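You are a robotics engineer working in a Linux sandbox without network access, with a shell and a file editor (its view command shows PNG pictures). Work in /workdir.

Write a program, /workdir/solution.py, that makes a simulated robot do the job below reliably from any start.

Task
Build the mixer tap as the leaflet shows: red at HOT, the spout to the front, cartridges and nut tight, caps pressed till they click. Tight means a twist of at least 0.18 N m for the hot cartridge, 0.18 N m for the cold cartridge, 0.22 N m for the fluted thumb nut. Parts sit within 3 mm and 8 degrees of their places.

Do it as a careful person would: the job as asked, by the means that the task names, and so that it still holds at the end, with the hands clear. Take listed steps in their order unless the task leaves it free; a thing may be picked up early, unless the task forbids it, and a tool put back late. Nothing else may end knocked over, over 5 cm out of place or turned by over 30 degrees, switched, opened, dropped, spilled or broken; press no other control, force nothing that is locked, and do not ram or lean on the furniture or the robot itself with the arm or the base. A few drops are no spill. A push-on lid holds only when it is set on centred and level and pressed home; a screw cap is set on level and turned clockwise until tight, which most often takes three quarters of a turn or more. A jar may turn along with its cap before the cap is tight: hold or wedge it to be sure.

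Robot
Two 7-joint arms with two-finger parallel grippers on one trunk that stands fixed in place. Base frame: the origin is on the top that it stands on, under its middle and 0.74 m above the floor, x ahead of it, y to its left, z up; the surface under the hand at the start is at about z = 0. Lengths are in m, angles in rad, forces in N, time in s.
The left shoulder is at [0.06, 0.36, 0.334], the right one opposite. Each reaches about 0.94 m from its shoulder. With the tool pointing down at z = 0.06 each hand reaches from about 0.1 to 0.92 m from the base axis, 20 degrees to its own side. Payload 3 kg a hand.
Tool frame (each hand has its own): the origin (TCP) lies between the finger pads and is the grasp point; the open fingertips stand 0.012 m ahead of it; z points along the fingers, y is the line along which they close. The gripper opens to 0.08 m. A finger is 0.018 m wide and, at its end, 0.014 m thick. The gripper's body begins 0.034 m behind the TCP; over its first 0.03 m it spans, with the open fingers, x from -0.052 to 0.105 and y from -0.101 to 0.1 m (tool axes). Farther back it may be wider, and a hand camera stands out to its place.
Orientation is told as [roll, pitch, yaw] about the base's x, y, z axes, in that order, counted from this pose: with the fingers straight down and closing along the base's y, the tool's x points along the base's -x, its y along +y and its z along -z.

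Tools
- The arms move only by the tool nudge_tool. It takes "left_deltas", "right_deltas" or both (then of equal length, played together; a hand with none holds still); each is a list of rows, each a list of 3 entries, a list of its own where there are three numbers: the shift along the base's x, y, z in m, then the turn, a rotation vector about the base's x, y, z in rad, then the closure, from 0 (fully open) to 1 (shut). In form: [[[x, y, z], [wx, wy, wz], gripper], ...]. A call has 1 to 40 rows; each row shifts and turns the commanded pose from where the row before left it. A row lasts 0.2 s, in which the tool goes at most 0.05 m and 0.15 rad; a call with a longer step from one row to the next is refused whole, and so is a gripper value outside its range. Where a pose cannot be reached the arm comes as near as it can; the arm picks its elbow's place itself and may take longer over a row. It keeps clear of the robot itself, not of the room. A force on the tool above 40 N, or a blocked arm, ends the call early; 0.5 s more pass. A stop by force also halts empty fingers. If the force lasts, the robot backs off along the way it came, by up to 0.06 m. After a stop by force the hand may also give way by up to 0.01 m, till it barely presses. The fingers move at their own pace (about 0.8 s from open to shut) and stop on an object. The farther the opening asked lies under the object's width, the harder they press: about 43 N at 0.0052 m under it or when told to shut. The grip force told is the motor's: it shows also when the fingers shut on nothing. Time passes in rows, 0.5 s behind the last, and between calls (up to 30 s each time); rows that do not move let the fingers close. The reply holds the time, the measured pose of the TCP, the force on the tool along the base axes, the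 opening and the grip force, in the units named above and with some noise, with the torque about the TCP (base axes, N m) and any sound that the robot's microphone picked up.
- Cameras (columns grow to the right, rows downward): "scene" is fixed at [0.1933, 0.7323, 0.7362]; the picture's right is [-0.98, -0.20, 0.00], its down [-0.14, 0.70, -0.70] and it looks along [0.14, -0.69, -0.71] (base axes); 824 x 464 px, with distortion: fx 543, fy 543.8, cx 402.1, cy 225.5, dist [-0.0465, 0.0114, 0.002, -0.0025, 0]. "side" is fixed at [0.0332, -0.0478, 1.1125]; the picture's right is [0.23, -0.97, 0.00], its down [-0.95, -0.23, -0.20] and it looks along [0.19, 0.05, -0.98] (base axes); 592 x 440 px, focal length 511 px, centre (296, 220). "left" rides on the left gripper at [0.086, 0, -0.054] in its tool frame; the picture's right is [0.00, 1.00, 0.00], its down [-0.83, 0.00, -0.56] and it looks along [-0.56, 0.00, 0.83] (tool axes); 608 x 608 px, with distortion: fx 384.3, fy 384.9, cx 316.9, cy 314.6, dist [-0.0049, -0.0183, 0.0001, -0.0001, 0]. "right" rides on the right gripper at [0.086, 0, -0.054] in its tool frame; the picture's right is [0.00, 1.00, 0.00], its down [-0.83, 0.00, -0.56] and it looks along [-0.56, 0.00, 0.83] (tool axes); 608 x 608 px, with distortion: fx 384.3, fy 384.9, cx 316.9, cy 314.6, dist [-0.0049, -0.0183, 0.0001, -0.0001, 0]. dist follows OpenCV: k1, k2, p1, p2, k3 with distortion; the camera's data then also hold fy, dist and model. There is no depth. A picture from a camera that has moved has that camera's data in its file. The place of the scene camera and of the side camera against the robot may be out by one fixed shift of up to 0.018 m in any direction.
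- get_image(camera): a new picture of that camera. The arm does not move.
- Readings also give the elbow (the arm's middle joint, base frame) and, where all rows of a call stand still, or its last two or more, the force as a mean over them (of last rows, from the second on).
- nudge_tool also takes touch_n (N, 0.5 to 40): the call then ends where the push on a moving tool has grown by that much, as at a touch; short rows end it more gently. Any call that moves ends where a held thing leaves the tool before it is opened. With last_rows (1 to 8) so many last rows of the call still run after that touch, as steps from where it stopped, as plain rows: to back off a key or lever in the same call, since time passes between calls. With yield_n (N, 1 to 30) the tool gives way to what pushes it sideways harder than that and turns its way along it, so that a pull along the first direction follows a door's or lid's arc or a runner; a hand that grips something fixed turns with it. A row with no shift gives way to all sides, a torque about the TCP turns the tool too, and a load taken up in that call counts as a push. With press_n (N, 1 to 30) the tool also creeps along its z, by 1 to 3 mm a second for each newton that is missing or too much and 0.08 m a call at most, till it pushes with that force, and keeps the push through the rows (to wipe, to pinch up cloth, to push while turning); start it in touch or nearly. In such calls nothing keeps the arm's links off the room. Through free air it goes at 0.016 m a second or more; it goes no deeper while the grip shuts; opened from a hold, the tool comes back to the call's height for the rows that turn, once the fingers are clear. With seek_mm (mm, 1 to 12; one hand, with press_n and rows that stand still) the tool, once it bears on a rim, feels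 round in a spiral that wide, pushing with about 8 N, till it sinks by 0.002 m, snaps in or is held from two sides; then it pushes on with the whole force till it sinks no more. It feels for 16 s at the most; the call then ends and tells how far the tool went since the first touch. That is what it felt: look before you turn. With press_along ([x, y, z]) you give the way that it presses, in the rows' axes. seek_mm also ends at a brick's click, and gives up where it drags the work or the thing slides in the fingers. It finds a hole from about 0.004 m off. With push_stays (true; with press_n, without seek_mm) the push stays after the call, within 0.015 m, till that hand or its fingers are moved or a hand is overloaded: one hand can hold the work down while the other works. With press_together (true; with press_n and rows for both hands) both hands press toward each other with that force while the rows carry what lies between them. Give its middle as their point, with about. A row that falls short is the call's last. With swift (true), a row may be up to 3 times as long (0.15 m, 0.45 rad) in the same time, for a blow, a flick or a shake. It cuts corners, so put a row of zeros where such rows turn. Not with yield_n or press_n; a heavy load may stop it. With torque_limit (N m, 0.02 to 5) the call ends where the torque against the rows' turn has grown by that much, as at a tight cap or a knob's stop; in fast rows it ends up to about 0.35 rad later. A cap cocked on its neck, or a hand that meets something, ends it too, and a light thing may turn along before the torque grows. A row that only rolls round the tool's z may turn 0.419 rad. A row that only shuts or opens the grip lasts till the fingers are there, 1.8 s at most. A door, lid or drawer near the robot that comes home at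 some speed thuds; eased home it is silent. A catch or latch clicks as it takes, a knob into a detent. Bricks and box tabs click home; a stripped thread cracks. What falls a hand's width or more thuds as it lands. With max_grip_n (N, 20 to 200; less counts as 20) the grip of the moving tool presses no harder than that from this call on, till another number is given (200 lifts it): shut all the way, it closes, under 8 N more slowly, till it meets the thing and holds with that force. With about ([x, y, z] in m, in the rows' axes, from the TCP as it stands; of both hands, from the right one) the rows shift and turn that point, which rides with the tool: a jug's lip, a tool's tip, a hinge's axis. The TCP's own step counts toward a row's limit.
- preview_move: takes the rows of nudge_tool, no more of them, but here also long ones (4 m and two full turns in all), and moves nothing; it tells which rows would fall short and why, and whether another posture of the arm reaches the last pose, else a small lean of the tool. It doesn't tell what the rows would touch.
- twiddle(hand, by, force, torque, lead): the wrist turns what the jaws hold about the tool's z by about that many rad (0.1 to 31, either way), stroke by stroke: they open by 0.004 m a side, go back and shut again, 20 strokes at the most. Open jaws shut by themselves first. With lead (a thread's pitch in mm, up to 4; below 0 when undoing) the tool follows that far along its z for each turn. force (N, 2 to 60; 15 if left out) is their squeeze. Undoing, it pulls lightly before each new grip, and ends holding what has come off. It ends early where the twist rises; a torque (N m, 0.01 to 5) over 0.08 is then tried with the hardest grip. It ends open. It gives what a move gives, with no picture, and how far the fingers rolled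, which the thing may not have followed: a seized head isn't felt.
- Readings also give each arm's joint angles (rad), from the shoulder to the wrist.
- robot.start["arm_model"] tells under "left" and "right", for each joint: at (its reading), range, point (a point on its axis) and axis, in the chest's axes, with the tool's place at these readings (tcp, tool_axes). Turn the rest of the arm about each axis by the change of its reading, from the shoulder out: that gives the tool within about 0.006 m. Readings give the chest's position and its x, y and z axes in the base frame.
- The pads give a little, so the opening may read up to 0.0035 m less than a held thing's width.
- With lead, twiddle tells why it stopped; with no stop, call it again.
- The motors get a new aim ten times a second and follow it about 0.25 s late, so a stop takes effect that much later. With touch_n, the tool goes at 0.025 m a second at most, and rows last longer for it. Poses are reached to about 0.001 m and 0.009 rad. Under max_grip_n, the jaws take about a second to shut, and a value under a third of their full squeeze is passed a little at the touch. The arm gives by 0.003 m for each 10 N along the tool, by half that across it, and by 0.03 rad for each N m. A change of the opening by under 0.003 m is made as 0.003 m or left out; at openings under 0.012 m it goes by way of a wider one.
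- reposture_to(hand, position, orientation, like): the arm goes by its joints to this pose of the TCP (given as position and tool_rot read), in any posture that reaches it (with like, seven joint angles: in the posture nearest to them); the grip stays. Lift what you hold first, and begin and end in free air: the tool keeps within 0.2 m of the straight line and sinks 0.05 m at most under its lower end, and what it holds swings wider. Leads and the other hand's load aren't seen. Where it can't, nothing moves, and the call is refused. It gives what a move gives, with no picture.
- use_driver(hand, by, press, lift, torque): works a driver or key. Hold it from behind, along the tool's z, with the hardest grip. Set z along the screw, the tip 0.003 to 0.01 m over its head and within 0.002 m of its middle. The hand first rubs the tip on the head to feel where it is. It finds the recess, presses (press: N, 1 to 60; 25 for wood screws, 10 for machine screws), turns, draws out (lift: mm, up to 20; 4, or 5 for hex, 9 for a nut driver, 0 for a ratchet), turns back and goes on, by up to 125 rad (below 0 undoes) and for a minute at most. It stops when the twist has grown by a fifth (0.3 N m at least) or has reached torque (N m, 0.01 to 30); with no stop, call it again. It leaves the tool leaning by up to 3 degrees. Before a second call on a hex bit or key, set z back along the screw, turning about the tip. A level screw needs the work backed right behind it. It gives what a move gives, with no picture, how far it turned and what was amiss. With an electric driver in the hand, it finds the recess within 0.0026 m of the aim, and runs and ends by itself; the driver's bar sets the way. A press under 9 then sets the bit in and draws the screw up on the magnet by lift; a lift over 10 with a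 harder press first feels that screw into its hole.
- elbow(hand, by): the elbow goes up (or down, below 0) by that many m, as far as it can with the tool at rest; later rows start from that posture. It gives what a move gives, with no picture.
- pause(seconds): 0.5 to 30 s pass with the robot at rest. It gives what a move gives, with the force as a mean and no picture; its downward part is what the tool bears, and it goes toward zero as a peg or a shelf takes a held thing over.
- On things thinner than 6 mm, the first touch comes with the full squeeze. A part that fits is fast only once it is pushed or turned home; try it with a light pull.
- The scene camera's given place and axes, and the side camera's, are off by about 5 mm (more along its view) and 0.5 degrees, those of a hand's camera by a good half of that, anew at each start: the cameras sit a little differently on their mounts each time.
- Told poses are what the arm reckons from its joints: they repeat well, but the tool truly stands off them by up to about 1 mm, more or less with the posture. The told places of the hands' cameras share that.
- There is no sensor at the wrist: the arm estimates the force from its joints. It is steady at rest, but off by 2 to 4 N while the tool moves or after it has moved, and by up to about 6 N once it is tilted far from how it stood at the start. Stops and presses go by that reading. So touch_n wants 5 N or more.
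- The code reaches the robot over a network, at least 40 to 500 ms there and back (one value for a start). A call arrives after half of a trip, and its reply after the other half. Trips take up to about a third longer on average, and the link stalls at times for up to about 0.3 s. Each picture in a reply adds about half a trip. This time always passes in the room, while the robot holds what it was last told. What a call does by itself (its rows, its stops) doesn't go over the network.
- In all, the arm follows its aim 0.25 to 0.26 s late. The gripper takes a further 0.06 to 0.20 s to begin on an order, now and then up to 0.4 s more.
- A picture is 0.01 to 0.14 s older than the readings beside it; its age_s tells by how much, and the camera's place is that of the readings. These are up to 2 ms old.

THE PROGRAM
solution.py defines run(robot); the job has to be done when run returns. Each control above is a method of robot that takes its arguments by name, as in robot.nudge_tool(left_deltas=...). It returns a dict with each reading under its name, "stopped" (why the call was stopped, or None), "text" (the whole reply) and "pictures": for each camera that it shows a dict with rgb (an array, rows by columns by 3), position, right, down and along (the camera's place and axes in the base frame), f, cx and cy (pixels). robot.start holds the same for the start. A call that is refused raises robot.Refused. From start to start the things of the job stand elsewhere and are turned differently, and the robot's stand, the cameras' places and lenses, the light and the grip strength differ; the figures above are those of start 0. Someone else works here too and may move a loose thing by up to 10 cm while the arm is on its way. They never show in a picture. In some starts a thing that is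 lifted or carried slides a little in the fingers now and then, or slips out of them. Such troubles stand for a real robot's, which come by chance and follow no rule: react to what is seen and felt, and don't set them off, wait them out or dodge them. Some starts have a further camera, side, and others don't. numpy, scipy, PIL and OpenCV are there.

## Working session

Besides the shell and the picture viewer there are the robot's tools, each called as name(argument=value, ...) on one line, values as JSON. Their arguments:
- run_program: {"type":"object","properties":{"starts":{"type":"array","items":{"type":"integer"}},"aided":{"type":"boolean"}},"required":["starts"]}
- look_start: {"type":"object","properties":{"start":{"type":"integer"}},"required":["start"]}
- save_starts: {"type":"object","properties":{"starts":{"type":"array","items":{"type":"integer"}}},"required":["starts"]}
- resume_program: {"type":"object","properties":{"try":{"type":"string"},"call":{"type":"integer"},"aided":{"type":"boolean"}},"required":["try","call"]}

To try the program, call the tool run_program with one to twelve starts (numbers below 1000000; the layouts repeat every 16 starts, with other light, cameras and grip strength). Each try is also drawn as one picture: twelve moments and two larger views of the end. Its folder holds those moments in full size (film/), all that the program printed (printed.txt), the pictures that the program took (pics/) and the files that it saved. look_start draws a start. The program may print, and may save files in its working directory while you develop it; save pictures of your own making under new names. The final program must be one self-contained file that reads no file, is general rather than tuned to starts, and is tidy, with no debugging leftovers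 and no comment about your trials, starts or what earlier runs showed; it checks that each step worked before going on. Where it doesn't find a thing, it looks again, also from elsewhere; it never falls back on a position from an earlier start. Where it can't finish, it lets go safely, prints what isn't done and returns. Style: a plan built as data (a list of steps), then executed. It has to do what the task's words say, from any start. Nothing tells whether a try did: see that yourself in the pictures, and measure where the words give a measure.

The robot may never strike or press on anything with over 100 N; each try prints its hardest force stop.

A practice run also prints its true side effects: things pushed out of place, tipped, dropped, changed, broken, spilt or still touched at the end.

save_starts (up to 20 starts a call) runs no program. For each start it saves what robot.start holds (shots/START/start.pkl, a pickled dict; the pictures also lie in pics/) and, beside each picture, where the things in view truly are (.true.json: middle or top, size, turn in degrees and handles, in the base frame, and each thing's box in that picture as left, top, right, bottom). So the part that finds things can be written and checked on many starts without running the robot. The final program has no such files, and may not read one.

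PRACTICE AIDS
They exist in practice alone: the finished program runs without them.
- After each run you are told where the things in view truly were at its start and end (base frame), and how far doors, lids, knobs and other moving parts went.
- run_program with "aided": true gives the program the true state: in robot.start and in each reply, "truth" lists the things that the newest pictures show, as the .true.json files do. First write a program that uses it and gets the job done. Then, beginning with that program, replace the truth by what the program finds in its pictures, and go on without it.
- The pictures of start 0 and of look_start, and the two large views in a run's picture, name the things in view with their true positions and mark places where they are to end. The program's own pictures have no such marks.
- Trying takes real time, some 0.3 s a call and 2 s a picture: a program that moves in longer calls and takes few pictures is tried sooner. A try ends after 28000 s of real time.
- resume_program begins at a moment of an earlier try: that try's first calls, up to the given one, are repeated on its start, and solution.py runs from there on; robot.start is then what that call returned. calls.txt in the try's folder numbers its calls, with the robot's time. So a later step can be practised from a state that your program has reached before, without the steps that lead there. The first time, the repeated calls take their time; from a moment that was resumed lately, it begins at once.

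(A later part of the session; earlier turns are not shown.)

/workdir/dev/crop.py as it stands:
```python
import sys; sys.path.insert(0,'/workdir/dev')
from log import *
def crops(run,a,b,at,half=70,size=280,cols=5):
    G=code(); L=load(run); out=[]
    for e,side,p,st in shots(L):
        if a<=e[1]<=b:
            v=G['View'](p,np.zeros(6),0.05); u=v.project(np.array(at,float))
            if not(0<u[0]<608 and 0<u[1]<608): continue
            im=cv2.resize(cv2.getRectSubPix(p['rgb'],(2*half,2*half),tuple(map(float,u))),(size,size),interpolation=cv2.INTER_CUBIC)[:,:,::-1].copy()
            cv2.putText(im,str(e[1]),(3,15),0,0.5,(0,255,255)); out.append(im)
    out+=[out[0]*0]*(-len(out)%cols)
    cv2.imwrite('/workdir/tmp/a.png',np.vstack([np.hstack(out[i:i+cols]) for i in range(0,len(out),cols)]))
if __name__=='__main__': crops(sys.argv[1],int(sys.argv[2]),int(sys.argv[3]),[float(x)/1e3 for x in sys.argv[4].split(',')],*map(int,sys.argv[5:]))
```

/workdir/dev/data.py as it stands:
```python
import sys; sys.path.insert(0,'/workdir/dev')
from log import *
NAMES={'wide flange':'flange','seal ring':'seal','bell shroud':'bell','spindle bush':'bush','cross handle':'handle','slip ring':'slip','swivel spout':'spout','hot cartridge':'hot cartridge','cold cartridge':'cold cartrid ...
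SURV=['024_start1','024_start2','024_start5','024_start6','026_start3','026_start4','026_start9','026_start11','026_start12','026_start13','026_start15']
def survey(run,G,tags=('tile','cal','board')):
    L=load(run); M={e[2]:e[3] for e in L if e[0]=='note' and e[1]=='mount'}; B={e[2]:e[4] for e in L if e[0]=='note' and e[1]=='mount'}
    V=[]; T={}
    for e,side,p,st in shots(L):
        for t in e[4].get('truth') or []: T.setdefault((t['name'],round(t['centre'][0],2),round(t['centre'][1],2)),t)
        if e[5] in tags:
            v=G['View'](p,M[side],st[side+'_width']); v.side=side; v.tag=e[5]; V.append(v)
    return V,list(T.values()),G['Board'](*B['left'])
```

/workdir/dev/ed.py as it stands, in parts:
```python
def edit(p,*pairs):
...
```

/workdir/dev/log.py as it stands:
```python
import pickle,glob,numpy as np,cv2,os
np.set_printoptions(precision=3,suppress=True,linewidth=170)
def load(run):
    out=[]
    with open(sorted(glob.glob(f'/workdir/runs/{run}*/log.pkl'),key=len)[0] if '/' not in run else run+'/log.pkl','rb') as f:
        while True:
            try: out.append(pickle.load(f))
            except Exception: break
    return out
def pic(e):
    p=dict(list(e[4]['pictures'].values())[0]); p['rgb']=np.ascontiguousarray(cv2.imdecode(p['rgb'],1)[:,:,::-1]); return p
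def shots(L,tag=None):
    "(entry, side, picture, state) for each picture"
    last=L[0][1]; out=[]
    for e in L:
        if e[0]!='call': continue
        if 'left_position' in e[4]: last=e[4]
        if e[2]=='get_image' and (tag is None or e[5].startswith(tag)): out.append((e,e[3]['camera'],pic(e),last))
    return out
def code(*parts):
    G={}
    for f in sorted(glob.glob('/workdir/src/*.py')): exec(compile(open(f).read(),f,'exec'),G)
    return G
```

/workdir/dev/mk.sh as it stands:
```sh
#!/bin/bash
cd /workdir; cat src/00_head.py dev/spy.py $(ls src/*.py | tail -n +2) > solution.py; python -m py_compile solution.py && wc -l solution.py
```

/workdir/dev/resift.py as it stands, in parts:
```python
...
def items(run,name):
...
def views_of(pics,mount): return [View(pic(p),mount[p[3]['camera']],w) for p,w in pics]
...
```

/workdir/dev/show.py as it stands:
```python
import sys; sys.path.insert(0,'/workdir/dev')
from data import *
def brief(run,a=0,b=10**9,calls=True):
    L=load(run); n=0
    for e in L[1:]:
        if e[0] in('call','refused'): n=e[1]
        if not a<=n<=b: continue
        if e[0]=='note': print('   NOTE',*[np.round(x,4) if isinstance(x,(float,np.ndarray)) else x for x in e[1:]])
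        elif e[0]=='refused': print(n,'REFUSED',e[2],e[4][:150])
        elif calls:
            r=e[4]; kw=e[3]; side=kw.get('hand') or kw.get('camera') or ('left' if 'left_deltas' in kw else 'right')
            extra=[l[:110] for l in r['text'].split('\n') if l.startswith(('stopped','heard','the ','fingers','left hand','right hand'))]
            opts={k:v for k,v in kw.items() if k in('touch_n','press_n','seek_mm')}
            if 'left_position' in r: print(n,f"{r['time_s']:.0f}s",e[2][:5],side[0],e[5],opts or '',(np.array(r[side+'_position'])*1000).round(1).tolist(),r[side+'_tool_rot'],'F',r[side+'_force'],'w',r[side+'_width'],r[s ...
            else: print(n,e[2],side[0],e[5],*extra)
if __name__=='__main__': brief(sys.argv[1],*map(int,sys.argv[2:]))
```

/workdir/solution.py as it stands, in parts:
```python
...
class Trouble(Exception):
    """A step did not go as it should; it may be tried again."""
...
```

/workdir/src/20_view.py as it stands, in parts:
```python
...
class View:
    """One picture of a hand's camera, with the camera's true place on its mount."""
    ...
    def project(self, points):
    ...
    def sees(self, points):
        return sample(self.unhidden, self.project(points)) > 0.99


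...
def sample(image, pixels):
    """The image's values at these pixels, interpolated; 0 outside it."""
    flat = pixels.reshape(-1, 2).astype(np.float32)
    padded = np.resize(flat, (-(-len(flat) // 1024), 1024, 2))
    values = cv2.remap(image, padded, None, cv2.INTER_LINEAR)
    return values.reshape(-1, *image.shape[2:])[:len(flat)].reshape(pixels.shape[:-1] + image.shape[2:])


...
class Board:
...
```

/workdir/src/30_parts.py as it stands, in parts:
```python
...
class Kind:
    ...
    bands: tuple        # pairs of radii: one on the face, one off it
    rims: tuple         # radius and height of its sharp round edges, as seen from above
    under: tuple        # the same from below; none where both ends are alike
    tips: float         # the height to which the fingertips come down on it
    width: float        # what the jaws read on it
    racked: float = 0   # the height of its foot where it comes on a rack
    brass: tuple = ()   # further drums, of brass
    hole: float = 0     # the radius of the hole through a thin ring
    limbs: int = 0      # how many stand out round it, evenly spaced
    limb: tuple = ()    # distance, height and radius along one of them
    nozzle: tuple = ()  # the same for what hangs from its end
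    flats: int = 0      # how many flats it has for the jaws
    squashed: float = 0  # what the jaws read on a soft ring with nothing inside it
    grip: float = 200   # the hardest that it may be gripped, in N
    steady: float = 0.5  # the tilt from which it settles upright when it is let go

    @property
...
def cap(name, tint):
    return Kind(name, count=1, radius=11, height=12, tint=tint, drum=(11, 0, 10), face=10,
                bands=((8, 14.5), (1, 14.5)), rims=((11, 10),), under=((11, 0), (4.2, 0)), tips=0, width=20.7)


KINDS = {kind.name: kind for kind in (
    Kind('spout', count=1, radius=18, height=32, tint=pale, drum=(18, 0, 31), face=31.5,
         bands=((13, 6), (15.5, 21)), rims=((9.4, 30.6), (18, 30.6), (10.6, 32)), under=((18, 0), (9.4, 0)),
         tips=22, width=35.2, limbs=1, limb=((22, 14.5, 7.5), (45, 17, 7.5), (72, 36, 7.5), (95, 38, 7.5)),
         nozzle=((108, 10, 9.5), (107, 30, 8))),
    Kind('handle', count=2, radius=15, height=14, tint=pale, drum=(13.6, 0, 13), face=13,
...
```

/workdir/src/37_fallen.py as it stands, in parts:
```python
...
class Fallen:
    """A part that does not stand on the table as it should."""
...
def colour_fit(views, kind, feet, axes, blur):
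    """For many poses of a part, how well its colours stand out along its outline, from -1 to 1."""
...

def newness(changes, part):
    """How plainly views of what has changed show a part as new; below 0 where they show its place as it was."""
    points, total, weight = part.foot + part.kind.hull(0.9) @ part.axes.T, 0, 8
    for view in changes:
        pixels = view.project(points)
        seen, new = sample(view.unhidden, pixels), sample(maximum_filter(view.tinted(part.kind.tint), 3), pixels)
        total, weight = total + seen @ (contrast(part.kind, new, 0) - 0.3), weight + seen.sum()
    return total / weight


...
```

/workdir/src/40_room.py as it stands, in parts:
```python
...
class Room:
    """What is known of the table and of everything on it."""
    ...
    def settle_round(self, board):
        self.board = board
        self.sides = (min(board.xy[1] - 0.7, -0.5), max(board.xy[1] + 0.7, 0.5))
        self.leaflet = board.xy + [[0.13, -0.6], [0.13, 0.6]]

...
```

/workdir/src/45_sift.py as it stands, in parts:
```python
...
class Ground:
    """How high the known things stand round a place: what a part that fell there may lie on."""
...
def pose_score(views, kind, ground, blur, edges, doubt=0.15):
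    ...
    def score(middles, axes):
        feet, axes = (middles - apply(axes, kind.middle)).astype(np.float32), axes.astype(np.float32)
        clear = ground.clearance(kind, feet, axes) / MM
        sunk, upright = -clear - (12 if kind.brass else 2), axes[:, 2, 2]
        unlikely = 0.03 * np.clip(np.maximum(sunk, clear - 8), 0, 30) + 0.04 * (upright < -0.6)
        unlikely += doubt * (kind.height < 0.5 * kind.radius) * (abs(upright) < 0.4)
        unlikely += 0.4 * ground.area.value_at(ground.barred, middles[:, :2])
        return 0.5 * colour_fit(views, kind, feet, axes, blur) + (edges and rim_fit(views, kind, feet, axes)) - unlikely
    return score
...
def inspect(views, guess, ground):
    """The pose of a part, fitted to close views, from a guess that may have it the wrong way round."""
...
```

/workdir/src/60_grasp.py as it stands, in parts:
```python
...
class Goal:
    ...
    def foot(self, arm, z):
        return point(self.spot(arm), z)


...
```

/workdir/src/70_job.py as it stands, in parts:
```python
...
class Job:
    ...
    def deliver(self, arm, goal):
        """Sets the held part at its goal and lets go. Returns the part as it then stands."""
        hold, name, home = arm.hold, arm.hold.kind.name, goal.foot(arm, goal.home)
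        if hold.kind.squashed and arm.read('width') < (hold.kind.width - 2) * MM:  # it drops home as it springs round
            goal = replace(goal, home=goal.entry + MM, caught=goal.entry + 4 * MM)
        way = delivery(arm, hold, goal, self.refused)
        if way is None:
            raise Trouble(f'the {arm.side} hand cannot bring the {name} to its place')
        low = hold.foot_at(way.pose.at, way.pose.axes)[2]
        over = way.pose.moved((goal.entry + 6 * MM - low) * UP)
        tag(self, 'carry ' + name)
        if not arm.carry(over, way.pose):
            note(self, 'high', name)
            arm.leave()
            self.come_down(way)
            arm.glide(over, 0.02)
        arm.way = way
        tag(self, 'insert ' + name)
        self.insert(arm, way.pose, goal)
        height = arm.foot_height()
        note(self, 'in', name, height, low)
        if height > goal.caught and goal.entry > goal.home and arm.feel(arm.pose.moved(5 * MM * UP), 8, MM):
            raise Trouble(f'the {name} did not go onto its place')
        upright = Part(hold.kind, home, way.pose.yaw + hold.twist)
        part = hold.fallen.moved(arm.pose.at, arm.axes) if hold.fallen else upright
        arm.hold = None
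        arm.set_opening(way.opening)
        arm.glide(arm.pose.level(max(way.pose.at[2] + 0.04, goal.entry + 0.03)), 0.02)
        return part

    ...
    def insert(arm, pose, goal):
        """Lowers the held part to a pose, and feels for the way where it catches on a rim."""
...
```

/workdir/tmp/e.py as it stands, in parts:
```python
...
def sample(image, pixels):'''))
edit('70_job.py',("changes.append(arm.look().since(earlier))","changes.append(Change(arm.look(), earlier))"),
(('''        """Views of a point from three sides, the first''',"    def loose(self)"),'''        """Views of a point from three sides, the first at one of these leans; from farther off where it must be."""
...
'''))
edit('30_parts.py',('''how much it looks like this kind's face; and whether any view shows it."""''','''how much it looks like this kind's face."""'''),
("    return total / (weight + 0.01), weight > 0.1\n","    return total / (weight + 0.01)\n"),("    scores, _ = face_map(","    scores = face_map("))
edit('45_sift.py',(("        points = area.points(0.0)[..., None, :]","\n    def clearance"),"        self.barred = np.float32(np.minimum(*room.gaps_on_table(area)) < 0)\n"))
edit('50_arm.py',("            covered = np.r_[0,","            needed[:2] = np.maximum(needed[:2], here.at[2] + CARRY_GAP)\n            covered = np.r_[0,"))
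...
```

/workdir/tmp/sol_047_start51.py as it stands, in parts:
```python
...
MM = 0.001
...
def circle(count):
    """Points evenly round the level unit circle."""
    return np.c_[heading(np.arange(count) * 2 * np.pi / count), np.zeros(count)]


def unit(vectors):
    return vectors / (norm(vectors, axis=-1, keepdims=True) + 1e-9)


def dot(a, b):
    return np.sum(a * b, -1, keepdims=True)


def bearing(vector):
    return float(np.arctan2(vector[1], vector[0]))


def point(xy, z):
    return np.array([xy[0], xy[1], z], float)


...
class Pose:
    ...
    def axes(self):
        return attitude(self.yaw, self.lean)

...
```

```bash
cd /workdir && python - <<'E'
import sys; sys.path.insert(0,'dev')
from ed import edit
edit('70_job.py',("""            raise Trouble(f'the {name} did not go onto its place')""",
"""            arm.hold = replace(hold, loose=hold.loose or bool(hold.kind.under))  # it may be upside down
            raise Trouble(f'the {name} did not go onto its place')"""))
E
bash dev/mk.sh; cat dev/resume.py >> solution.py; echo "resume(21,(386,-87,60),23,'047_start47')" >> solution.py; tail -1 solution.py
```

```text
2570 solution.py
resume(21,(386,-87,60),23,'047_start47')
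```

resume_program(try="047_start47", call=688, aided=true)

```text
start 47: the program ran to its end; ended at 2287 s after 332 calls; force stops 0; side effects: none; picture: runs/050_start47/film.png
truly, at the start (base frame, m): wide flange middle [0.494, 0.064, 0.005], turned -15.0 degrees; seal ring middle [0.262, 0.457, 0.027], turned -84.0 degrees; bell shroud middle [0.104, 0.235, 0.022], turned -35.0 degrees; spindle bush middle [0.366, 0.354, 0.006], turned 43.0 degrees; cross handle middle [0.496, 0.167, 0.007], turned -168.0 degrees; slip ring middle [0.274, 0.35, 0.027], turned -84.0 degrees; wide flange middle [0.302, -0.409, 0.005], turned -165.0 degrees; seal ring middle [0.351, -0.12, 0.027], turned -92.0 degrees; bell shroud middle [0.269, -0.258, 0.022], turned 87.0 degrees; spindle bush middle [0.171, -0.179, 0.006], turned -92.0 degrees; cross handle middle [0.502, -0.058, 0.007], turned -6.0 degrees; slip ring middle [0.348, -0.228, 0.027], turned -92.0 degrees; swivel spout middle [0.228, 0.142, 0.023], turned 128.0 degrees; hot cartridge middle [0.268, 0.403, 0.034], turned -84.0 degrees; index cap middle [0.41, 0.389, 0.006], turned -72.0 degrees; cold cartridge middle [0.35, -0.174, 0.034], turned -92.0 degrees
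truly, at the end (base frame, m): wide flange middle [0.369, 0.148, 0.029], turned 5.0 degrees; bell shroud middle [0.37, 0.149, 0.056], turned 26.0 degrees; cross handle middle [0.369, 0.148, 0.084], turned 180.0 degrees; slip ring middle [0.274, 0.35, 0.027], turned -84.0 degrees; wide flange middle [0.369, -0.008, 0.029], turned -146.0 degrees; bell shroud middle [0.369, -0.008, 0.056], turned 103.0 degrees; spindle bush middle [0.37, -0.008, 0.083], turned -152.0 degrees; cross handle middle [0.37, -0.007, 0.084], turned -180.0 degrees; slip ring middle [0.353, -0.244, 0.027], turned -91.0 degrees; swivel spout middle [0.228, 0.142, 0.023], turned 128.0 degrees; index cap middle [0.37, 0.148, 0.099], turned -64.0 degrees; cold cartridge middle [0.37, -0.008, 0.069], turned 22.0 degrees; index cap middle [0.363, -0.007, 0.102], turned -80.0 degrees; fluted thumb nut middle [0.22, -0.058, 0.01], turned -38.0 degrees
8 old views
While trying to set the blue cap on the cold seat: the blue cap did not go onto its place.
While trying to set the blue cap on the cold seat: the blue cap did not go onto its place.
While trying to set the blue cap on the cold seat: the blue cap did not go onto its place.
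While trying to set the blue cap on the cold seat: the blue cap did not go onto its place.
While trying to set the blue cap on the cold seat: the blue cap did not go onto its place.
While trying to set the blue cap on the cold seat: the blue cap did not go onto its place.
While trying to set the blue cap on the cold seat: the blue cap did not go onto its place.
While trying to set the blue cap on the cold seat: the blue cap did not go onto its place.
Not done: set the blue cap on the cold seat; press the part on the cold seat home.
real 750 cpu 64
```

```bash
cd /workdir && export OMP_NUM_THREADS=1; python dev/notes.py 050_start47 | cut -c1-230 | head -60;  python dev/show.py 050_start47 76 112 | cut -c1-220; python dev/crop.py 050_start47 76 150 230,-170,6 40 240 6
```

```text
60 plan blue cap left [386, -88, 17] yaw -1.3 lean 0.65 
74 in blue cap 96.5/93.0
75 TROUBLE the blue cap did not go onto its place
78 in blue cap -0.7/0.0
95 sift blue cap 1.26>1.27 [228, -170, 5] t0 | true [228, -170, 6] t180
95 plan blue cap left [228, -170, 14] yaw -2.9 lean 0 
110 in blue cap 96.4/93.0
111 TROUBLE the blue cap did not go onto its place
114 in blue cap -0.6/0.0
131 sift blue cap 1.25>1.27 [231, -168, 5] t0 | true [231, -168, 7] t180
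131 plan blue cap left [231, -168, 14] yaw -2.5 lean 0 
146 in blue cap 96.1/93.0
147 TROUBLE the blue cap did not go onto its place
150 in blue cap -0.7/0.0
167 sift blue cap 1.26>1.27 [231, -168, 5] t0 | true [231, -168, 6] t180
167 plan blue cap left [231, -168, 14] yaw -2.5 lean 0 
182 in blue cap 96.7/93.0
183 TROUBLE the blue cap did not go onto its place
186 in blue cap -0.6/0.0
203 sift blue cap 1.26>1.27 [232, -167, 5] t0 | true [232, -167, 7] t180
203 plan blue cap left [232, -167, 14] yaw -0.9 lean 0 
218 in blue cap 96.1/93.0
219 TROUBLE the blue cap did not go onto its place
222 in blue cap -0.4/0.0
239 sift blue cap 1.26>1.27 [229, -167, 5] t0 | true [229, -167, 6] t180
239 plan blue cap left [229, -167, 14] yaw -1.7 lean 0 
254 in blue cap 96.2/93.0
255 TROUBLE the blue cap did not go onto its place
258 in blue cap -1.0/0.0
275 sift blue cap 1.26>1.27 [232, -168, 5] t0 | true [232, -169, 6] t180
275 plan blue cap left [232, -168, 14] yaw -6.9 lean 0 
290 in blue cap 95.6/93.0
291 TROUBLE the blue cap did not go onto its place
294 in blue cap -1.3/0.0
311 sift blue cap 1.26>1.27 [228, -166, 5] t0 | true [228, -166, 6] t180
311 plan blue cap left [228, -166, 14] yaw -7.6 lean 0 
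326 in blue cap 96.2/93.0
327 TROUBLE the blue cap did not go onto its place
76 preview_move l carry blue cap
77 1680s nudge l carry blue cap  [228.7, -169.6, 21.9] [-0.007, 0.656, -0.943] F [0.5, -0.8, -1.1] w 0.0207 37.2
78 1681s nudge l insert blue cap {'touch_n': 6} [228.5, -169.5, 15.6] [-0.009, 0.656, -0.943] F [0.2, 0.0, -0.9] w 0.0207 37.8
   NOTE in blue cap -0.0007 0.0
79 1682s nudge l insert blue cap  [228.6, -170.2, 15.8] [-0.009, 0.656, -0.943] F [0.5, 0.0, -0.2] w 0.0297 0.0
80 1683s nudge l insert blue cap  [228.6, -170.2, 55.9] [-0.009, 0.654, -0.943] F [0.3, 0.1, -0.9] w 0.0297 0.0
81 1684s nudge l insert blue cap  [228.7, -170.1, 71.1] [-0.009, 0.654, -0.943] F [0.2, 0.0, -2.3] w 0.0297 0.0
82 1685s nudge l insert blue cap  [228.6, -169.9, 159.6] [-0.009, 0.654, -0.943] F [-0.7, -0.8, -1.0] w 0.0297 0.0
83 1689s repos l tile  [380.5, 563.8, 653.9] [0.002, 0.0, 0.567] F [-0.1, -1.5, 0.4] w 0.0297 0.1
84 1692s repos r tile  [241.1, -157.8, 250.0] [-0.002, 0.504, 0.838] F [3.6, 0.0, 2.4] w 0.0132 0.1
85 get_image r tile
86 1696s repos r tile  [322.2, -189.5, 232.3] [-0.003, 0.047, 2.939] F [1.0, 1.7, 1.8] w 0.0132 0.1
87 get_image r tile
88 1702s repos r tile  [176.1, -93.2, 232.3] [0.004, 0.049, -0.958] F [0.9, -1.9, 2.9] w 0.0132 0.0
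89 get_image r tile
90 1707s repos r tile  [234.5, -163.6, 140.7] [0.005, 0.349, 0.846] F [2.8, 1.2, 3.0] w 0.0132 0.0
91 get_image r tile
92 1709s repos r tile  [218.4, -143.7, 137.7] [0.0, 0.503, 1.949] F [1.3, -1.3, 2.0] w 0.0132 0.0
93 get_image r tile
94 1711s repos r tile  [256.5, -176.9, 138.0] [0.004, 0.497, -0.258] F [1.2, 0.1, 0.6] w 0.0132 0.1
95 get_image r tile
   NOTE new blue cap 1.2667 0.0 [ 0.228 -0.17   0.005]
   NOTE sift blue cap 1.2565 1.2667 [ 0.228 -0.17   0.005] 0.0 [ 0.228 -0.17   0.   ] [[ 0.692 -0.722  0.   ]
 [ 0.722  0.692  0.   ]
 [ 0.     0.     1.   ]]
   NOTE plan blue cap left {'at': array([ 0.228, -0.17 ,  0.014]), 'yaw': np.float64(-2.858849781086285), 'lean': 0} 0.042 0.0019 False
96 1718s repos r tile  [432.2, -436.9, 654.1] [0.004, 0.0, -0.201] F [1.5, 1.4, 2.9] w 0.0132 0.1
97 1719s nudge l tile  [380.6, 563.8, 653.8] [0.003, 0.001, 0.566] F [-0.7, -1.0, -0.3] w 0.0417 0.1
98 1722s repos l tile  [228.2, -169.5, 160.0] [-0.004, 0.003, -2.855] F [-2.1, -2.2, -0.1] w 0.0417 0.1
99 preview_move l tile
100 1727s nudge l tile {'touch_n': 8} [228.2, -170.1, 68.9] [-0.002, 0.004, -2.862] F [-0.5, -1.0, 0.6] w 0.0417 0.1
101 get_image l pre blue cap
   NOTE pre blue cap [ 0.228 -0.17   0.   ] 0.8063 [ 0.227 -0.171  0.   ] 0.8063 0.3294 0.722
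102 1728s nudge l pre blue cap  [227.0, -170.9, 43.5] [-0.002, 0.004, -2.862] F [-0.9, -0.9, -0.1] w 0.0417 0.1
103 1730s nudge l pre blue cap {'touch_n': 6} [227.4, -170.8, 13.6] [-0.002, 0.004, -2.862] F [-1.8, -0.3, 1.7] w 0.0417 0.1
104 1731s nudge l pre blue cap  [227.3, -170.8, 13.5] [-0.002, 0.004, -2.862] F [-1.7, -0.4, 1.8] w 0.021 37.2
105 preview_move l carry blue cap
106 1736s nudge l carry blue cap  [369.6, -8.1, 117.5] [-0.002, -0.003, -2.965] F [-1.4, -0.3, -0.4] w 0.021 37.2
107 1738s nudge l insert blue cap {'touch_n': 6} [369.8, -8.7, 110.9] [-0.002, -0.003, -2.965] F [-1.0, -0.3, 0.0] w 0.021 37.1 stopped in row 5 (left hand): the force on the tool changed by as much as was asked; the com
108 1740s nudge l insert blue cap {'touch_n': 10} [369.8, -8.7, 110.9] [-0.002, -0.003, -2.965] F [-1.0, -0.3, -0.1] w 0.021 37.0 stopped in row 4 (left hand): the force on the tool changed by as much as was asked; the c
109 1757s nudge l insert blue cap {'press_n': 10, 'seek_mm': 4} [369.0, -8.6, 110.0] [0.004, 0.005, -2.974] F [0.8, -3.4, 6.4] w 0.021 37.2 the left tool went since the first touch: [-0.0008, 0.0, -0.0009]
110 1758s nudge l insert blue cap {'touch_n': 10} [369.1, -7.7, 109.9] [-0.002, 0.002, -2.972] F [-0.5, -0.7, 1.1] w 0.021 37.0 stopped in row 3 (left hand): the force on the tool changed by as much as was asked; the com
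   NOTE in blue cap 0.0964 0.093
111 1760s nudge l insert blue cap {'touch_n': 8} [369.0, -7.0, 114.8] [-0.002, 0.003, -2.972] F [-0.7, 0.0, -1.0] w 0.021 37.1
   NOTE trouble set the blue cap on the cold seat the blue cap did not go onto its place
   NOTE step set the blue cap on the cold seat
112 preview_move l carry blue cap
```

View /workdir/tmp/a.png

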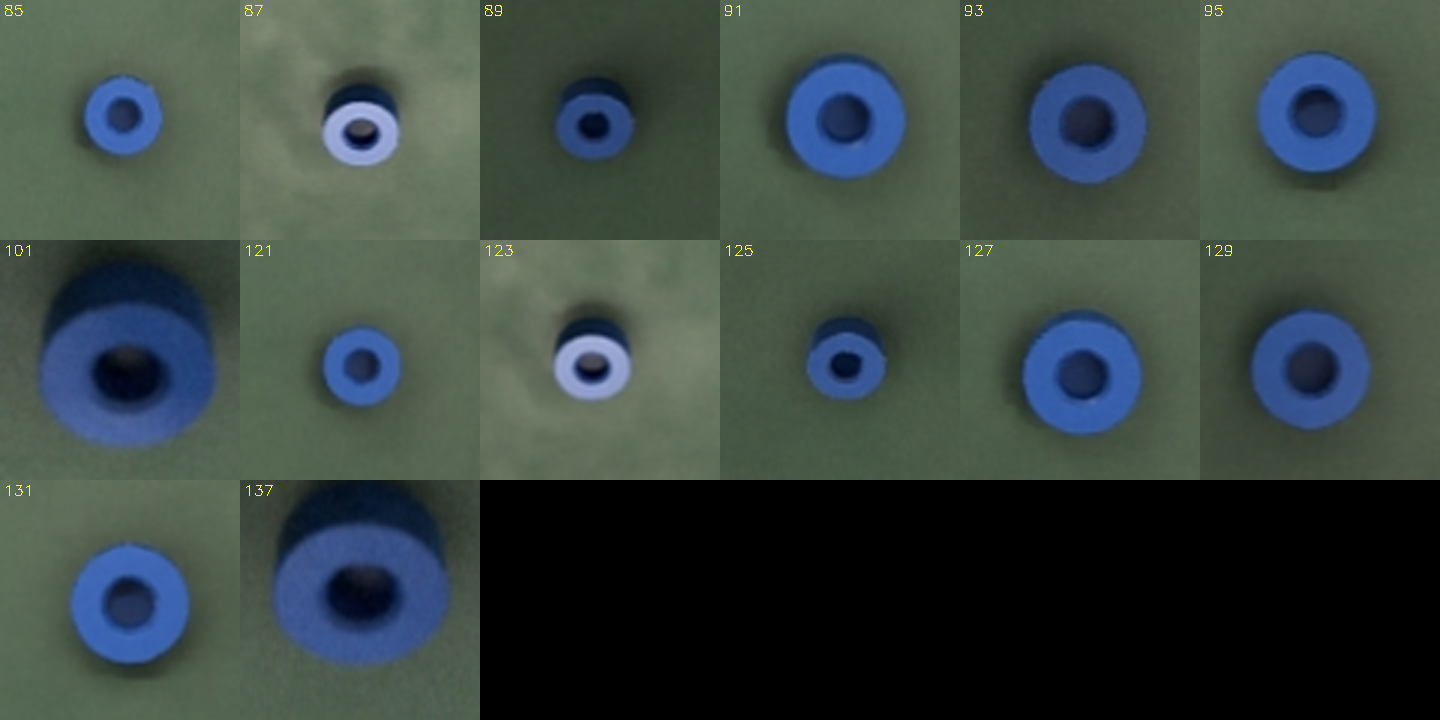

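```bash
cd /workdir && cat dev/sifts.py dev/resift.py dev/log.py dev/data.py | head -150; ls runs | wc -l; du -sh runs; ls runs/*/log.pkl | wc -l
```

```text
import sys; sys.path.insert(0,'/workdir/dev')
from log import *
from data import NAMES
from collections import defaultdict
S=defaultdict(lambda:([],[]))
for pat in sys.argv[1:]:
  for r in sorted(glob.glob(f'/workdir/runs/{pat}*')):
    T=[]
    for e in load(r)[1:]:
        if e[0]=='call' and e[4].get('truth'): T=e[4]['truth']
        if e[0]=='note' and e[1]=='sift':
            k=e[2].split()[-1]; c=[t for t in T if NAMES.get(t['name'],'').split()[-1:]==[k]]
            if not c or k in('nut','ring') or e[2]=='blue cap': continue
            d=min(np.linalg.norm(np.subtract(t['centre'],e[5])[:2]) for t in c)
            S[k][int(d>(0.06 if k=='spout' else 0.012))].append(round(float(e[4]),2))
for k,(a,b) in S.items(): print(k,'true',sorted(a)[:14],len(a),'\n    false',sorted(b)[::-1][:10],len(b))
import sys; sys.path.insert(0,'/workdir/dev')
from log import *
from data import NAMES
from multiprocessing import Pool
cv2.setNumThreads(1)
G=code(); globals().update(G)
def items(run,name):
    L=load(run); mount={}; pics=[]; st=L[0][1]; n=0
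    sh=[np.array(st['arm_model'][s]['point'][1])+st['chest position'] for s in('left','right')]
    for e in L[1:]:
        if e[0]=='call':
            n=e[1]
            if 'left_position' in e[4]: st=e[4]
            if e[2]=='get_image': pics=pics[-2:]+[(e,st[e[3]['camera']+'_width'])]
        if e[0]=='note' and e[1]=='mount': mount[e[2]]=e[3]; B=e[4]
        if e[0]=='note' and e[1]=='sift' and name in e[2] and e[4]>0.75: yield run,n,e,pics,dict(mount),B,sh
def views_of(pics,mount): return [View(pic(p),mount[p[3]['camera']],w) for p,w in pics]
def one(it):
    run,n,e,pics,mount,B,sh=it; kind=KINDS[e[2]]
    room=Room((-1,1),None); room.settle_round(Board(*B)); room.leaflet=room.leaflet+[0.3,0]; room.shoulders=sh
    T=[t for t in pics[-1][0][4]['truth'] if NAMES.get(t['name'],'').split()[-1:]==e[2].split()[-1:]]
    if not T: return None
    t=min(T,key=lambda t:norm(t['centre']-e[5]))
    if t['tilt'] not in(0,180) or t['foot_top_z'][0]>0.002: return None
    V=views_of(pics,mount); ground=Ground(room,e[5],0.1); score=pose_score(V,kind,ground,0.6,True)
    f=[level_fit(score,kind,e[5],turn(UP,bearing(e[8][:,0]))@turn([1,0,0],flip),True) for flip in(0,np.pi)]
    d=(f[0].score-f[1].score)*(1 if t['tilt']==0 else -1)
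    return f"{run[2:]}/{n} {e[2]} t{t['tilt']} was {e[6]:.0f}: {f[0].score:.2f} {f[1].score:.2f} margin {d:+.2f}"
if __name__=='__main__':
    I=[it for pat in sys.argv[2:] for r in sorted(glob.glob(f'/workdir/runs/{pat}*')) for it in items(r.split('/')[-1],sys.argv[1])]
    with Pool(2) as P:
        for s in P.imap(one,I):
            if s: print(s)
import pickle,glob,numpy as np,cv2,os
np.set_printoptions(precision=3,suppress=True,linewidth=170)
def load(run):
    out=[]
    with open(sorted(glob.glob(f'/workdir/runs/{run}*/log.pkl'),key=len)[0] if '/' not in run else run+'/log.pkl','rb') as f:
        while True:
            try: out.append(pickle.load(f))
            except Exception: break
    return out
def pic(e):
    p=dict(list(e[4]['pictures'].values())[0]); p['rgb']=np.ascontiguousarray(cv2.imdecode(p['rgb'],1)[:,:,::-1]); return p
def shots(L,tag=None):
    "(entry, side, picture, state) for each picture"
    last=L[0][1]; out=[]
    for e in L:
        if e[0]!='call': continue
        if 'left_position' in e[4]: last=e[4]
        if e[2]=='get_image' and (tag is None or e[5].startswith(tag)): out.append((e,e[3]['camera'],pic(e),last))
    return out
def code(*parts):
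    G={}
    for f in sorted(glob.glob('/workdir/src/*.py')): exec(compile(open(f).read(),f,'exec'),G)
    return G
import sys; sys.path.insert(0,'/workdir/dev')
from log import *
NAMES={'wide flange':'flange','seal ring':'seal','bell shroud':'bell','spindle bush':'bush','cross handle':'handle','slip ring':'slip','swivel spout':'spout','hot cartridge':'hot cartridge','cold cartridge':'cold cartridge','index cap':'cap','fluted thumb nut':'nut'}
SURV=['024_start1','024_start2','024_start5','024_start6','026_start3','026_start4','026_start9','026_start11','026_start12','026_start13','026_start15']
def survey(run,G,tags=('tile','cal','board')):
    L=load(run); M={e[2]:e[3] for e in L if e[0]=='note' and e[1]=='mount'}; B={e[2]:e[4] for e in L if e[0]=='note' and e[1]=='mount'}
    V=[]; T={}
    for e,side,p,st in shots(L):
        for t in e[4].get('truth') or []: T.setdefault((t['name'],round(t['centre'][0],2),round(t['centre'][1],2)),t)
        if e[5] in tags:
            v=G['View'](p,M[side],st[side+'_width']); v.side=side; v.tag=e[5]; V.append(v)
    return V,list(T.values()),G['Board'](*B['left'])
162
4.9G	runs
121
```

```bash
cd /workdir && export OMP_NUM_THREADS=1; cat > tmp/q30.py <<'E'
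import sys; sys.path.insert(0,'/workdir/dev')
from log import *
from multiprocessing import Pool
cv2.setNumThreads(1)
G=code(); globals().update(G)
def one(r):
    L=load(r); M={}; out=[]; st=L[0][1]
    for e in L[1:]:
        if e[0]=='note' and e[1]=='mount': M[e[2]]=e[3]
        if e[0]!='call': continue
        if 'left_position' in e[4]: st=e[4]
        if e[2]=='get_image' and e[3]['camera'] in M:
            side=e[3]['camera']; v=None
            pos=np.array(list(e[4]['pictures'].values())[0]['position'])
            for t in e[4].get('truth') or []:
                if t['name'] in('index cap','fluted thumb nut') and t['tilt'] in(0,180) and t['foot_top_z'][0]<0.002 and norm(pos-t['centre'])<0.27:
                    if v is None: v=View(pic(e),M[side],st[side+'_width'])
                    z=0.011 if 'cap' in t['name'] else 0.019
                    P=point(t['centre'],z)+MM*np.multiply.outer([2,7],circle(12))
                    if not v.sees(P).all(): continue
                    a,b=np.median(sample(v.tones,v.project(P)).max(-1),1)
                    u=v.project(point(t['centre'],z))
                    im=cv2.resize(cv2.getRectSubPix(v.rgb,(70,70),tuple(map(float,u))),(120,120))[:,:,::-1].copy()
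                    out.append((t['name'],t['tilt'],a/b,r.split('/')[-1],e[1],im))
    return out
if __name__=='__main__':
    R=sorted(os.path.dirname(f) for f in glob.glob('/workdir/runs/0[345]*/log.pkl'))
    with Pool(2) as P: O=sum(P.map(one,R,1),[])
    pickle.dump(O,open('/workdir/tmp/caps.pkl','wb'))
    for n in('index cap','fluted thumb nut'):
        for t in(0,180):
            x=np.sort([o[2] for o in O if o[:2]==(n,t)]); print(n,t,len(x),np.percentile(x,[0,1,5,25,50,75,95,100]) if len(x) else '')
E
time python tmp/q30.py
```

```text
index cap 0 511 [0.972 0.983 0.985 0.999 1.003 1.007 1.03  1.086]
index cap 180 23 [0.462 0.463 0.468 0.566 0.62  0.683 0.695 0.71 ]
fluted thumb nut 0 8 [0.98  0.98  0.98  0.981 0.983 0.984 0.987 0.988]
fluted thumb nut 180 0 
real	0m9.673s
user	0m13.304s
sys	0m2.449s
```

```bash
cd /workdir && export OMP_NUM_THREADS=1; python - <<'E'
import sys; sys.path.insert(0,'dev')
from ed import edit
edit('37_fallen.py',('''def newness(changes, part):''','''def socket_fit(views, feet, axes):
    """For many poses of a cap, how plainly the dark socket shows in its underside, from 0 to 1."""
    rings = feet[:, None] + MM * np.multiply.outer([2, 7], circle(8))[:, None] @ axes.swapaxes(1, 2)
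    total, weight = 0, 0.3
    for view in views:
        middle, rim = sample(view.tones, view.project(rings)).max(-1)
        shown = (dot(unit(view.origin - feet), axes[:, :, 2])[:, 0] < -0.35) & view.sees(feet)
        total, weight = total + shown * np.clip(5 * (1 - middle.mean(1) / (rim.min(1) + 0.01)), 0, 1), weight + shown
    return total / weight


def newness(changes, part):'''))
edit('45_sift.py',('''        return 0.5 * colour_fit(''','''        unlikely -= 0.15 * (edges and kind.socket and socket_fit(views, feet, axes))
        return 0.5 * colour_fit('''))
edit('30_parts.py',('''    limbs: int = 0 ''','''    socket: bool = False  # whether its underside has a dark blind hole
    limbs: int = 0 '''),
('''under=((11, 0), (4.2, 0)), tips=0, width=20.7)''','''under=((11, 0), (4.2, 0)),
                tips=0, width=20.7, socket=True)'''))
E
cat > tmp/q31.py <<'E'
import sys; sys.path.insert(0,'/workdir/dev')
from resift import *
def one(it):
    run,n,e,pics,mount,B,sh=it; kind=KINDS[e[2]]
    room=Room((-1,1),None); room.settle_round(Board(*B)); room.leaflet=room.leaflet+[0.3,0]; room.shoulders=sh
    T=[t for t in pics[-1][0][4].get('truth') or [] if t['name']=='index cap']
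    if not T: return None
    t=min(T,key=lambda t:norm(t['centre']-e[5]))
    if norm(t['centre']-e[5])>0.015: return None
    V=views_of(pics,mount); ground=Ground(room,e[5],0.1); out=f"{run}/{n} {e[2]} true t{t['tilt']} z{t['centre'][2]*1e3:.0f} was {e[6]:.0f}:"
    for k in(replace(kind,socket=False),kind):
        p=inspect(V,Fallen(k,e[7],e[8]),ground)
        out+=f" | t{np.degrees(p.tilt):.0f} b{np.degrees(bearing(p.axes[:,2])):.0f} {p.score:.2f} s{socket_fit(V,p.foot[None],p.axes[None])[0]:.2f} d{norm((p.middle-t['centre'])[:2])*1e3:.1f}"
    return out
if __name__=='__main__':
    I=[it for r in sorted(glob.glob('/workdir/runs/0[345]*/log.pkl')) for it in items(r.split('/')[-2],'cap') if len(it[2])>8]
    print(len(I))
    with Pool(2) as P:
        for s in P.imap(one,I):
            if s: print(s)
E
time python tmp/q31.py
```

```text
66
035_start1/406 red cap true t0 z6 was 0: | t0 b0 1.27 s0.00 d0.3 | t0 b0 1.27 s0.00 d0.3
047_start47/623 red cap true t90 z11 was 90: | t90 b-150 1.14 s0.77 d1.1 | t90 b-150 1.25 s0.77 d1.1
047_start47/649 red cap true t0 z6 was 0: | t0 b0 1.23 s0.00 d0.6 | t0 b0 1.23 s0.00 d0.6
047_start53/506 red cap true t0 z6 was 0: | t0 b0 1.24 s0.00 d0.2 | t0 b0 1.24 s0.00 d0.2
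050_start47/95 blue cap true t180 z6 was 0: | t0 b0 1.27 s0.00 d0.4 | t180 b-61 1.36 s0.91 d0.3
050_start47/167 blue cap true t180 z6 was 0: | t0 b0 1.26 s0.00 d0.5 | t180 b-36 1.37 s0.91 d0.5
050_start47/239 blue cap true t180 z6 was 0: | t0 b0 1.27 s0.00 d0.4 | t180 b1 1.37 s0.91 d0.5
050_start47/311 blue cap true t180 z6 was 0: | t0 b0 1.27 s0.00 d0.2 | t180 b-54 1.37 s0.91 d0.2
real	0m14.302s
user	0m20.650s
sys	0m1.020s
```

```bash
cd /workdir && export OMP_NUM_THREADS=1; cat > tmp/q31.py <<'E'
import sys; sys.path.insert(0,'/workdir/dev')
from resift import *
def one(it):
    run,n,e,pics,mount,B,sh=it; kind=KINDS[e[2]]
    room=Room((-1,1),None); room.settle_round(Board(*B)); room.leaflet=room.leaflet+[0.3,0]; room.shoulders=sh
    V=views_of(pics,mount); ground=Ground(room,e[5],0.1); out=f"{run}/{n} {e[2]} z{e[5][2]*1e3:.0f} was {e[6]:.0f}:"
    r=[]
    for k in(replace(kind,socket=False),kind):
        p=inspect(V,Fallen(k,e[7],e[8]),ground); r.append(p)
        out+=f" | t{np.degrees(p.tilt):.0f} b{np.degrees(bearing(p.axes[:,2])):.0f} {p.score:.2f} s{socket_fit(V,p.foot[None],p.axes[None])[0]:.2f}"
    ims=[]
    for v in V:
        u=v.project(p.middle); im=cv2.resize(cv2.getRectSubPix(v.rgb,(64,64),tuple(map(float,u))),(128,128))[:,:,::-1].copy()
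        a,b=[tuple(np.rint((v.project(q)-u)*2+64).astype(int)) for q in(p.middle,p.middle+0.016*p.axes[:,2])]; cv2.arrowedLine(im,a,b,(0,255,255),1); ims.append(im)
    im=np.hstack(ims); cv2.putText(im,f"{run[1:]}/{n} t{np.degrees(p.tilt):.0f}",(2,12),0,0.4,(255,255,255))
    return out+(' CHANGED' if r[0].axes[:,2]@r[1].axes[:,2]<0.9 else ''),im,p.tilt
if __name__=='__main__':
    I=[it for r in sorted(glob.glob('/workdir/runs/0[34]*/log.pkl')) for it in items(r.split('/')[-2],'cap') if len(it[2])>8]
    ims=[]
    with Pool(2) as P:
        for s,im,t in P.imap(one,I):
            print(s)
            if t>0.1 and '047_start47/7' not in s and '047_start47/8' not in s: ims.append(im)
    ims=ims[:36]; ims+=[ims[0]*0]*(-len(ims)%4)
    cv2.imwrite('/workdir/tmp/a.png',np.vstack([np.hstack(ims[i:i+4]) for i in range(0,len(ims),4)]))
E
time python tmp/q31.py
```

```text
035_start1/406 red cap z5 was 0: | t0 b0 1.27 s0.00 | t0 b0 1.27 s0.00
035_start1/460 blue cap z5 was 0: | t0 b0 1.24 s0.00 | t0 b0 1.24 s0.00
035_start12/620 blue cap z5 was 180: | t180 b151 1.21 s0.91 | t180 b151 1.34 s0.91
035_start12/649 blue cap z11 was 94: | t90 b-130 1.08 s0.00 | t90 b-130 1.08 s0.00
047_start46/522 blue cap z5 was 0: | t0 b0 1.23 s0.00 | t0 b0 1.23 s0.00
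047_start47/623 red cap z11 was 90: | t90 b-150 1.14 s0.77 | t90 b-150 1.25 s0.77
047_start47/649 red cap z5 was 0: | t0 b0 1.23 s0.00 | t0 b0 1.23 s0.00
047_start47/702 blue cap z5 was 180: | t180 b-51 1.19 s0.91 | t180 b-51 1.33 s0.91
047_start47/728 blue cap z5 was 180: | t180 b54 1.19 s0.91 | t180 b54 1.32 s0.91
047_start47/754 blue cap z5 was 180: | t180 b-3 1.19 s0.91 | t180 b-3 1.33 s0.91
047_start47/780 blue cap z5 was 180: | t180 b-61 1.15 s0.91 | t180 b-61 1.28 s0.91
047_start47/806 blue cap z5 was 180: | t180 b155 1.19 s0.91 | t180 b155 1.33 s0.91
047_start47/832 blue cap z5 was 180: | t180 b2 1.19 s0.91 | t180 b2 1.32 s0.91
047_start47/858 blue cap z5 was 180: | t180 b-177 1.20 s0.91 | t180 b-177 1.33 s0.91
047_start47/871 blue cap z5 was 180: | t180 b134 1.20 s0.91 | t180 b134 1.33 s0.91
047_start47/897 blue cap z5 was 180: | t180 b101 1.19 s0.91 | t180 b101 1.32 s0.91
047_start47/923 blue cap z5 was 180: | t180 b32 1.20 s0.91 | t180 b32 1.33 s0.91
047_start47/949 blue cap z5 was 180: | t180 b152 1.18 s0.91 | t180 b152 1.32 s0.91
047_start47/975 blue cap z5 was 180: | t180 b-160 1.18 s0.91 | t180 b-160 1.32 s0.91
047_start47/1001 blue cap z5 was 180: | t180 b-95 1.19 s0.91 | t180 b-95 1.33 s0.91
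047_start47/1027 blue cap z5 was 180: | t180 b28 1.20 s0.91 | t180 b28 1.34 s0.91
047_start47/1040 blue cap z5 was 180: | t180 b84 1.19 s0.91 | t180 b84 1.33 s0.91
047_start47/1066 blue cap z5 was 180: | t180 b154 1.19 s0.91 | t180 b154 1.32 s0.91
047_start47/1092 blue cap z5 was 180: | t180 b-94 1.20 s0.91 | t180 b-94 1.33 s0.91
047_start47/1118 blue cap z5 was 180: | t180 b84 1.19 s0.91 | t180 b84 1.32 s0.91
047_start47/1144 blue cap z5 was 180: | t180 b-176 1.18 s0.91 | t180 b-176 1.32 s0.91
047_start47/1170 blue cap z5 was 180: | t180 b-92 1.18 s0.91 | t180 b-92 1.32 s0.91
047_start47/1196 blue cap z5 was 180: | t180 b-79 1.18 s0.91 | t180 b-79 1.31 s0.91
047_start47/1209 blue cap z5 was 180: | t180 b-9 1.18 s0.91 | t180 b-9 1.32 s0.91
047_start47/1235 blue cap z5 was 180: | t180 b-59 1.19 s0.91 | t180 b-59 1.32 s0.91
047_start47/1261 blue cap z5 was 180: | t180 b54 1.19 s0.91 | t180 b54 1.33 s0.91
047_start47/1287 blue cap z5 was 180: | t180 b-28 1.19 s0.91 | t180 b-28 1.33 s0.91
047_start47/1313 blue cap z5 was 180: | t180 b-15 1.19 s0.91 | t180 b-15 1.33 s0.91
047_start47/1339 blue cap z5 was 180: | t180 b-35 1.17 s0.91 | t180 b-35 1.31 s0.91
047_start47/1365 blue cap z5 was 180: | t180 b58 1.19 s0.91 | t180 b58 1.32 s0.91
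047_start47/1378 blue cap z5 was 180: | t180 b173 1.18 s0.91 | t180 b173 1.32 s0.91
047_start47/1404 blue cap z5 was 180: | t180 b121 1.20 s0.91 | t180 b121 1.34 s0.91
047_start47/1430 blue cap z5 was 180: | t180 b-146 1.19 s0.91 | t180 b-146 1.33 s0.91
047_start47/1456 blue cap z5 was 180: | t180 b-20 1.19 s0.91 | t180 b-20 1.33 s0.91
047_start47/1482 blue cap z5 was 180: | t180 b-102 1.16 s0.91 | t180 b-102 1.29 s0.91
047_start47/1508 blue cap z5 was 180: | t180 b-145 1.20 s0.91 | t180 b-145 1.34 s0.91
047_start47/1534 blue cap z5 was 180: | t180 b23 1.20 s0.91 | t180 b23 1.33 s0.91
047_start47/1547 blue cap z5 was 180: | t180 b-60 1.19 s0.91 | t180 b-60 1.33 s0.91
047_start47/1573 blue cap z5 was 180: | t180 b60 1.20 s0.91 | t180 b60 1.34 s0.91
047_start47/1599 blue cap z5 was 180: | t180 b47 1.20 s0.91 | t180 b47 1.34 s0.91
047_start47/1625 blue cap z5 was 180: | t180 b-7 1.20 s0.91 | t180 b-7 1.33 s0.91
047_start47/1651 blue cap z5 was 180: | t180 b-153 1.18 s0.91 | t180 b-153 1.31 s0.91
047_start47/1677 blue cap z5 was 180: | t180 b-162 1.20 s0.91 | t180 b-162 1.34 s0.91
047_start47/1703 blue cap z5 was 180: | t180 b-105 1.19 s0.91 | t180 b-105 1.33 s0.91
047_start47/1716 blue cap z5 was 180: | t180 b-114 1.20 s0.91 | t180 b-114 1.34 s0.91
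047_start47/1742 blue cap z5 was 180: | t180 b5 1.18 s0.91 | t180 b5 1.32 s0.91
047_start47/1768 blue cap z5 was 180: | t180 b-37 1.19 s0.91 | t180 b-37 1.32 s0.91
047_start47/1794 blue cap z5 was 180: | t180 b53 1.19 s0.91 | t180 b53 1.33 s0.91
047_start47/1820 blue cap z5 was 180: | t180 b-84 1.20 s0.91 | t180 b-84 1.34 s0.91
047_start47/1846 blue cap z5 was 180: | t180 b165 1.20 s0.91 | t180 b165 1.34 s0.91
047_start47/1872 blue cap z5 was 180: | t180 b-113 1.19 s0.91 | t180 b-113 1.33 s0.91
047_start49/462 blue cap z5 was 0: | t0 b0 1.22 s0.00 | t0 b0 1.22 s0.00
047_start53/506 red cap z5 was 0: | t0 b0 1.24 s0.00 | t0 b0 1.24 s0.00
047_start53/560 blue cap z5 was 0: | t0 b0 1.23 s0.00 | t0 b0 1.23 s0.00
real	1m7.408s
user	2m4.448s
sys	0m1.701s
```

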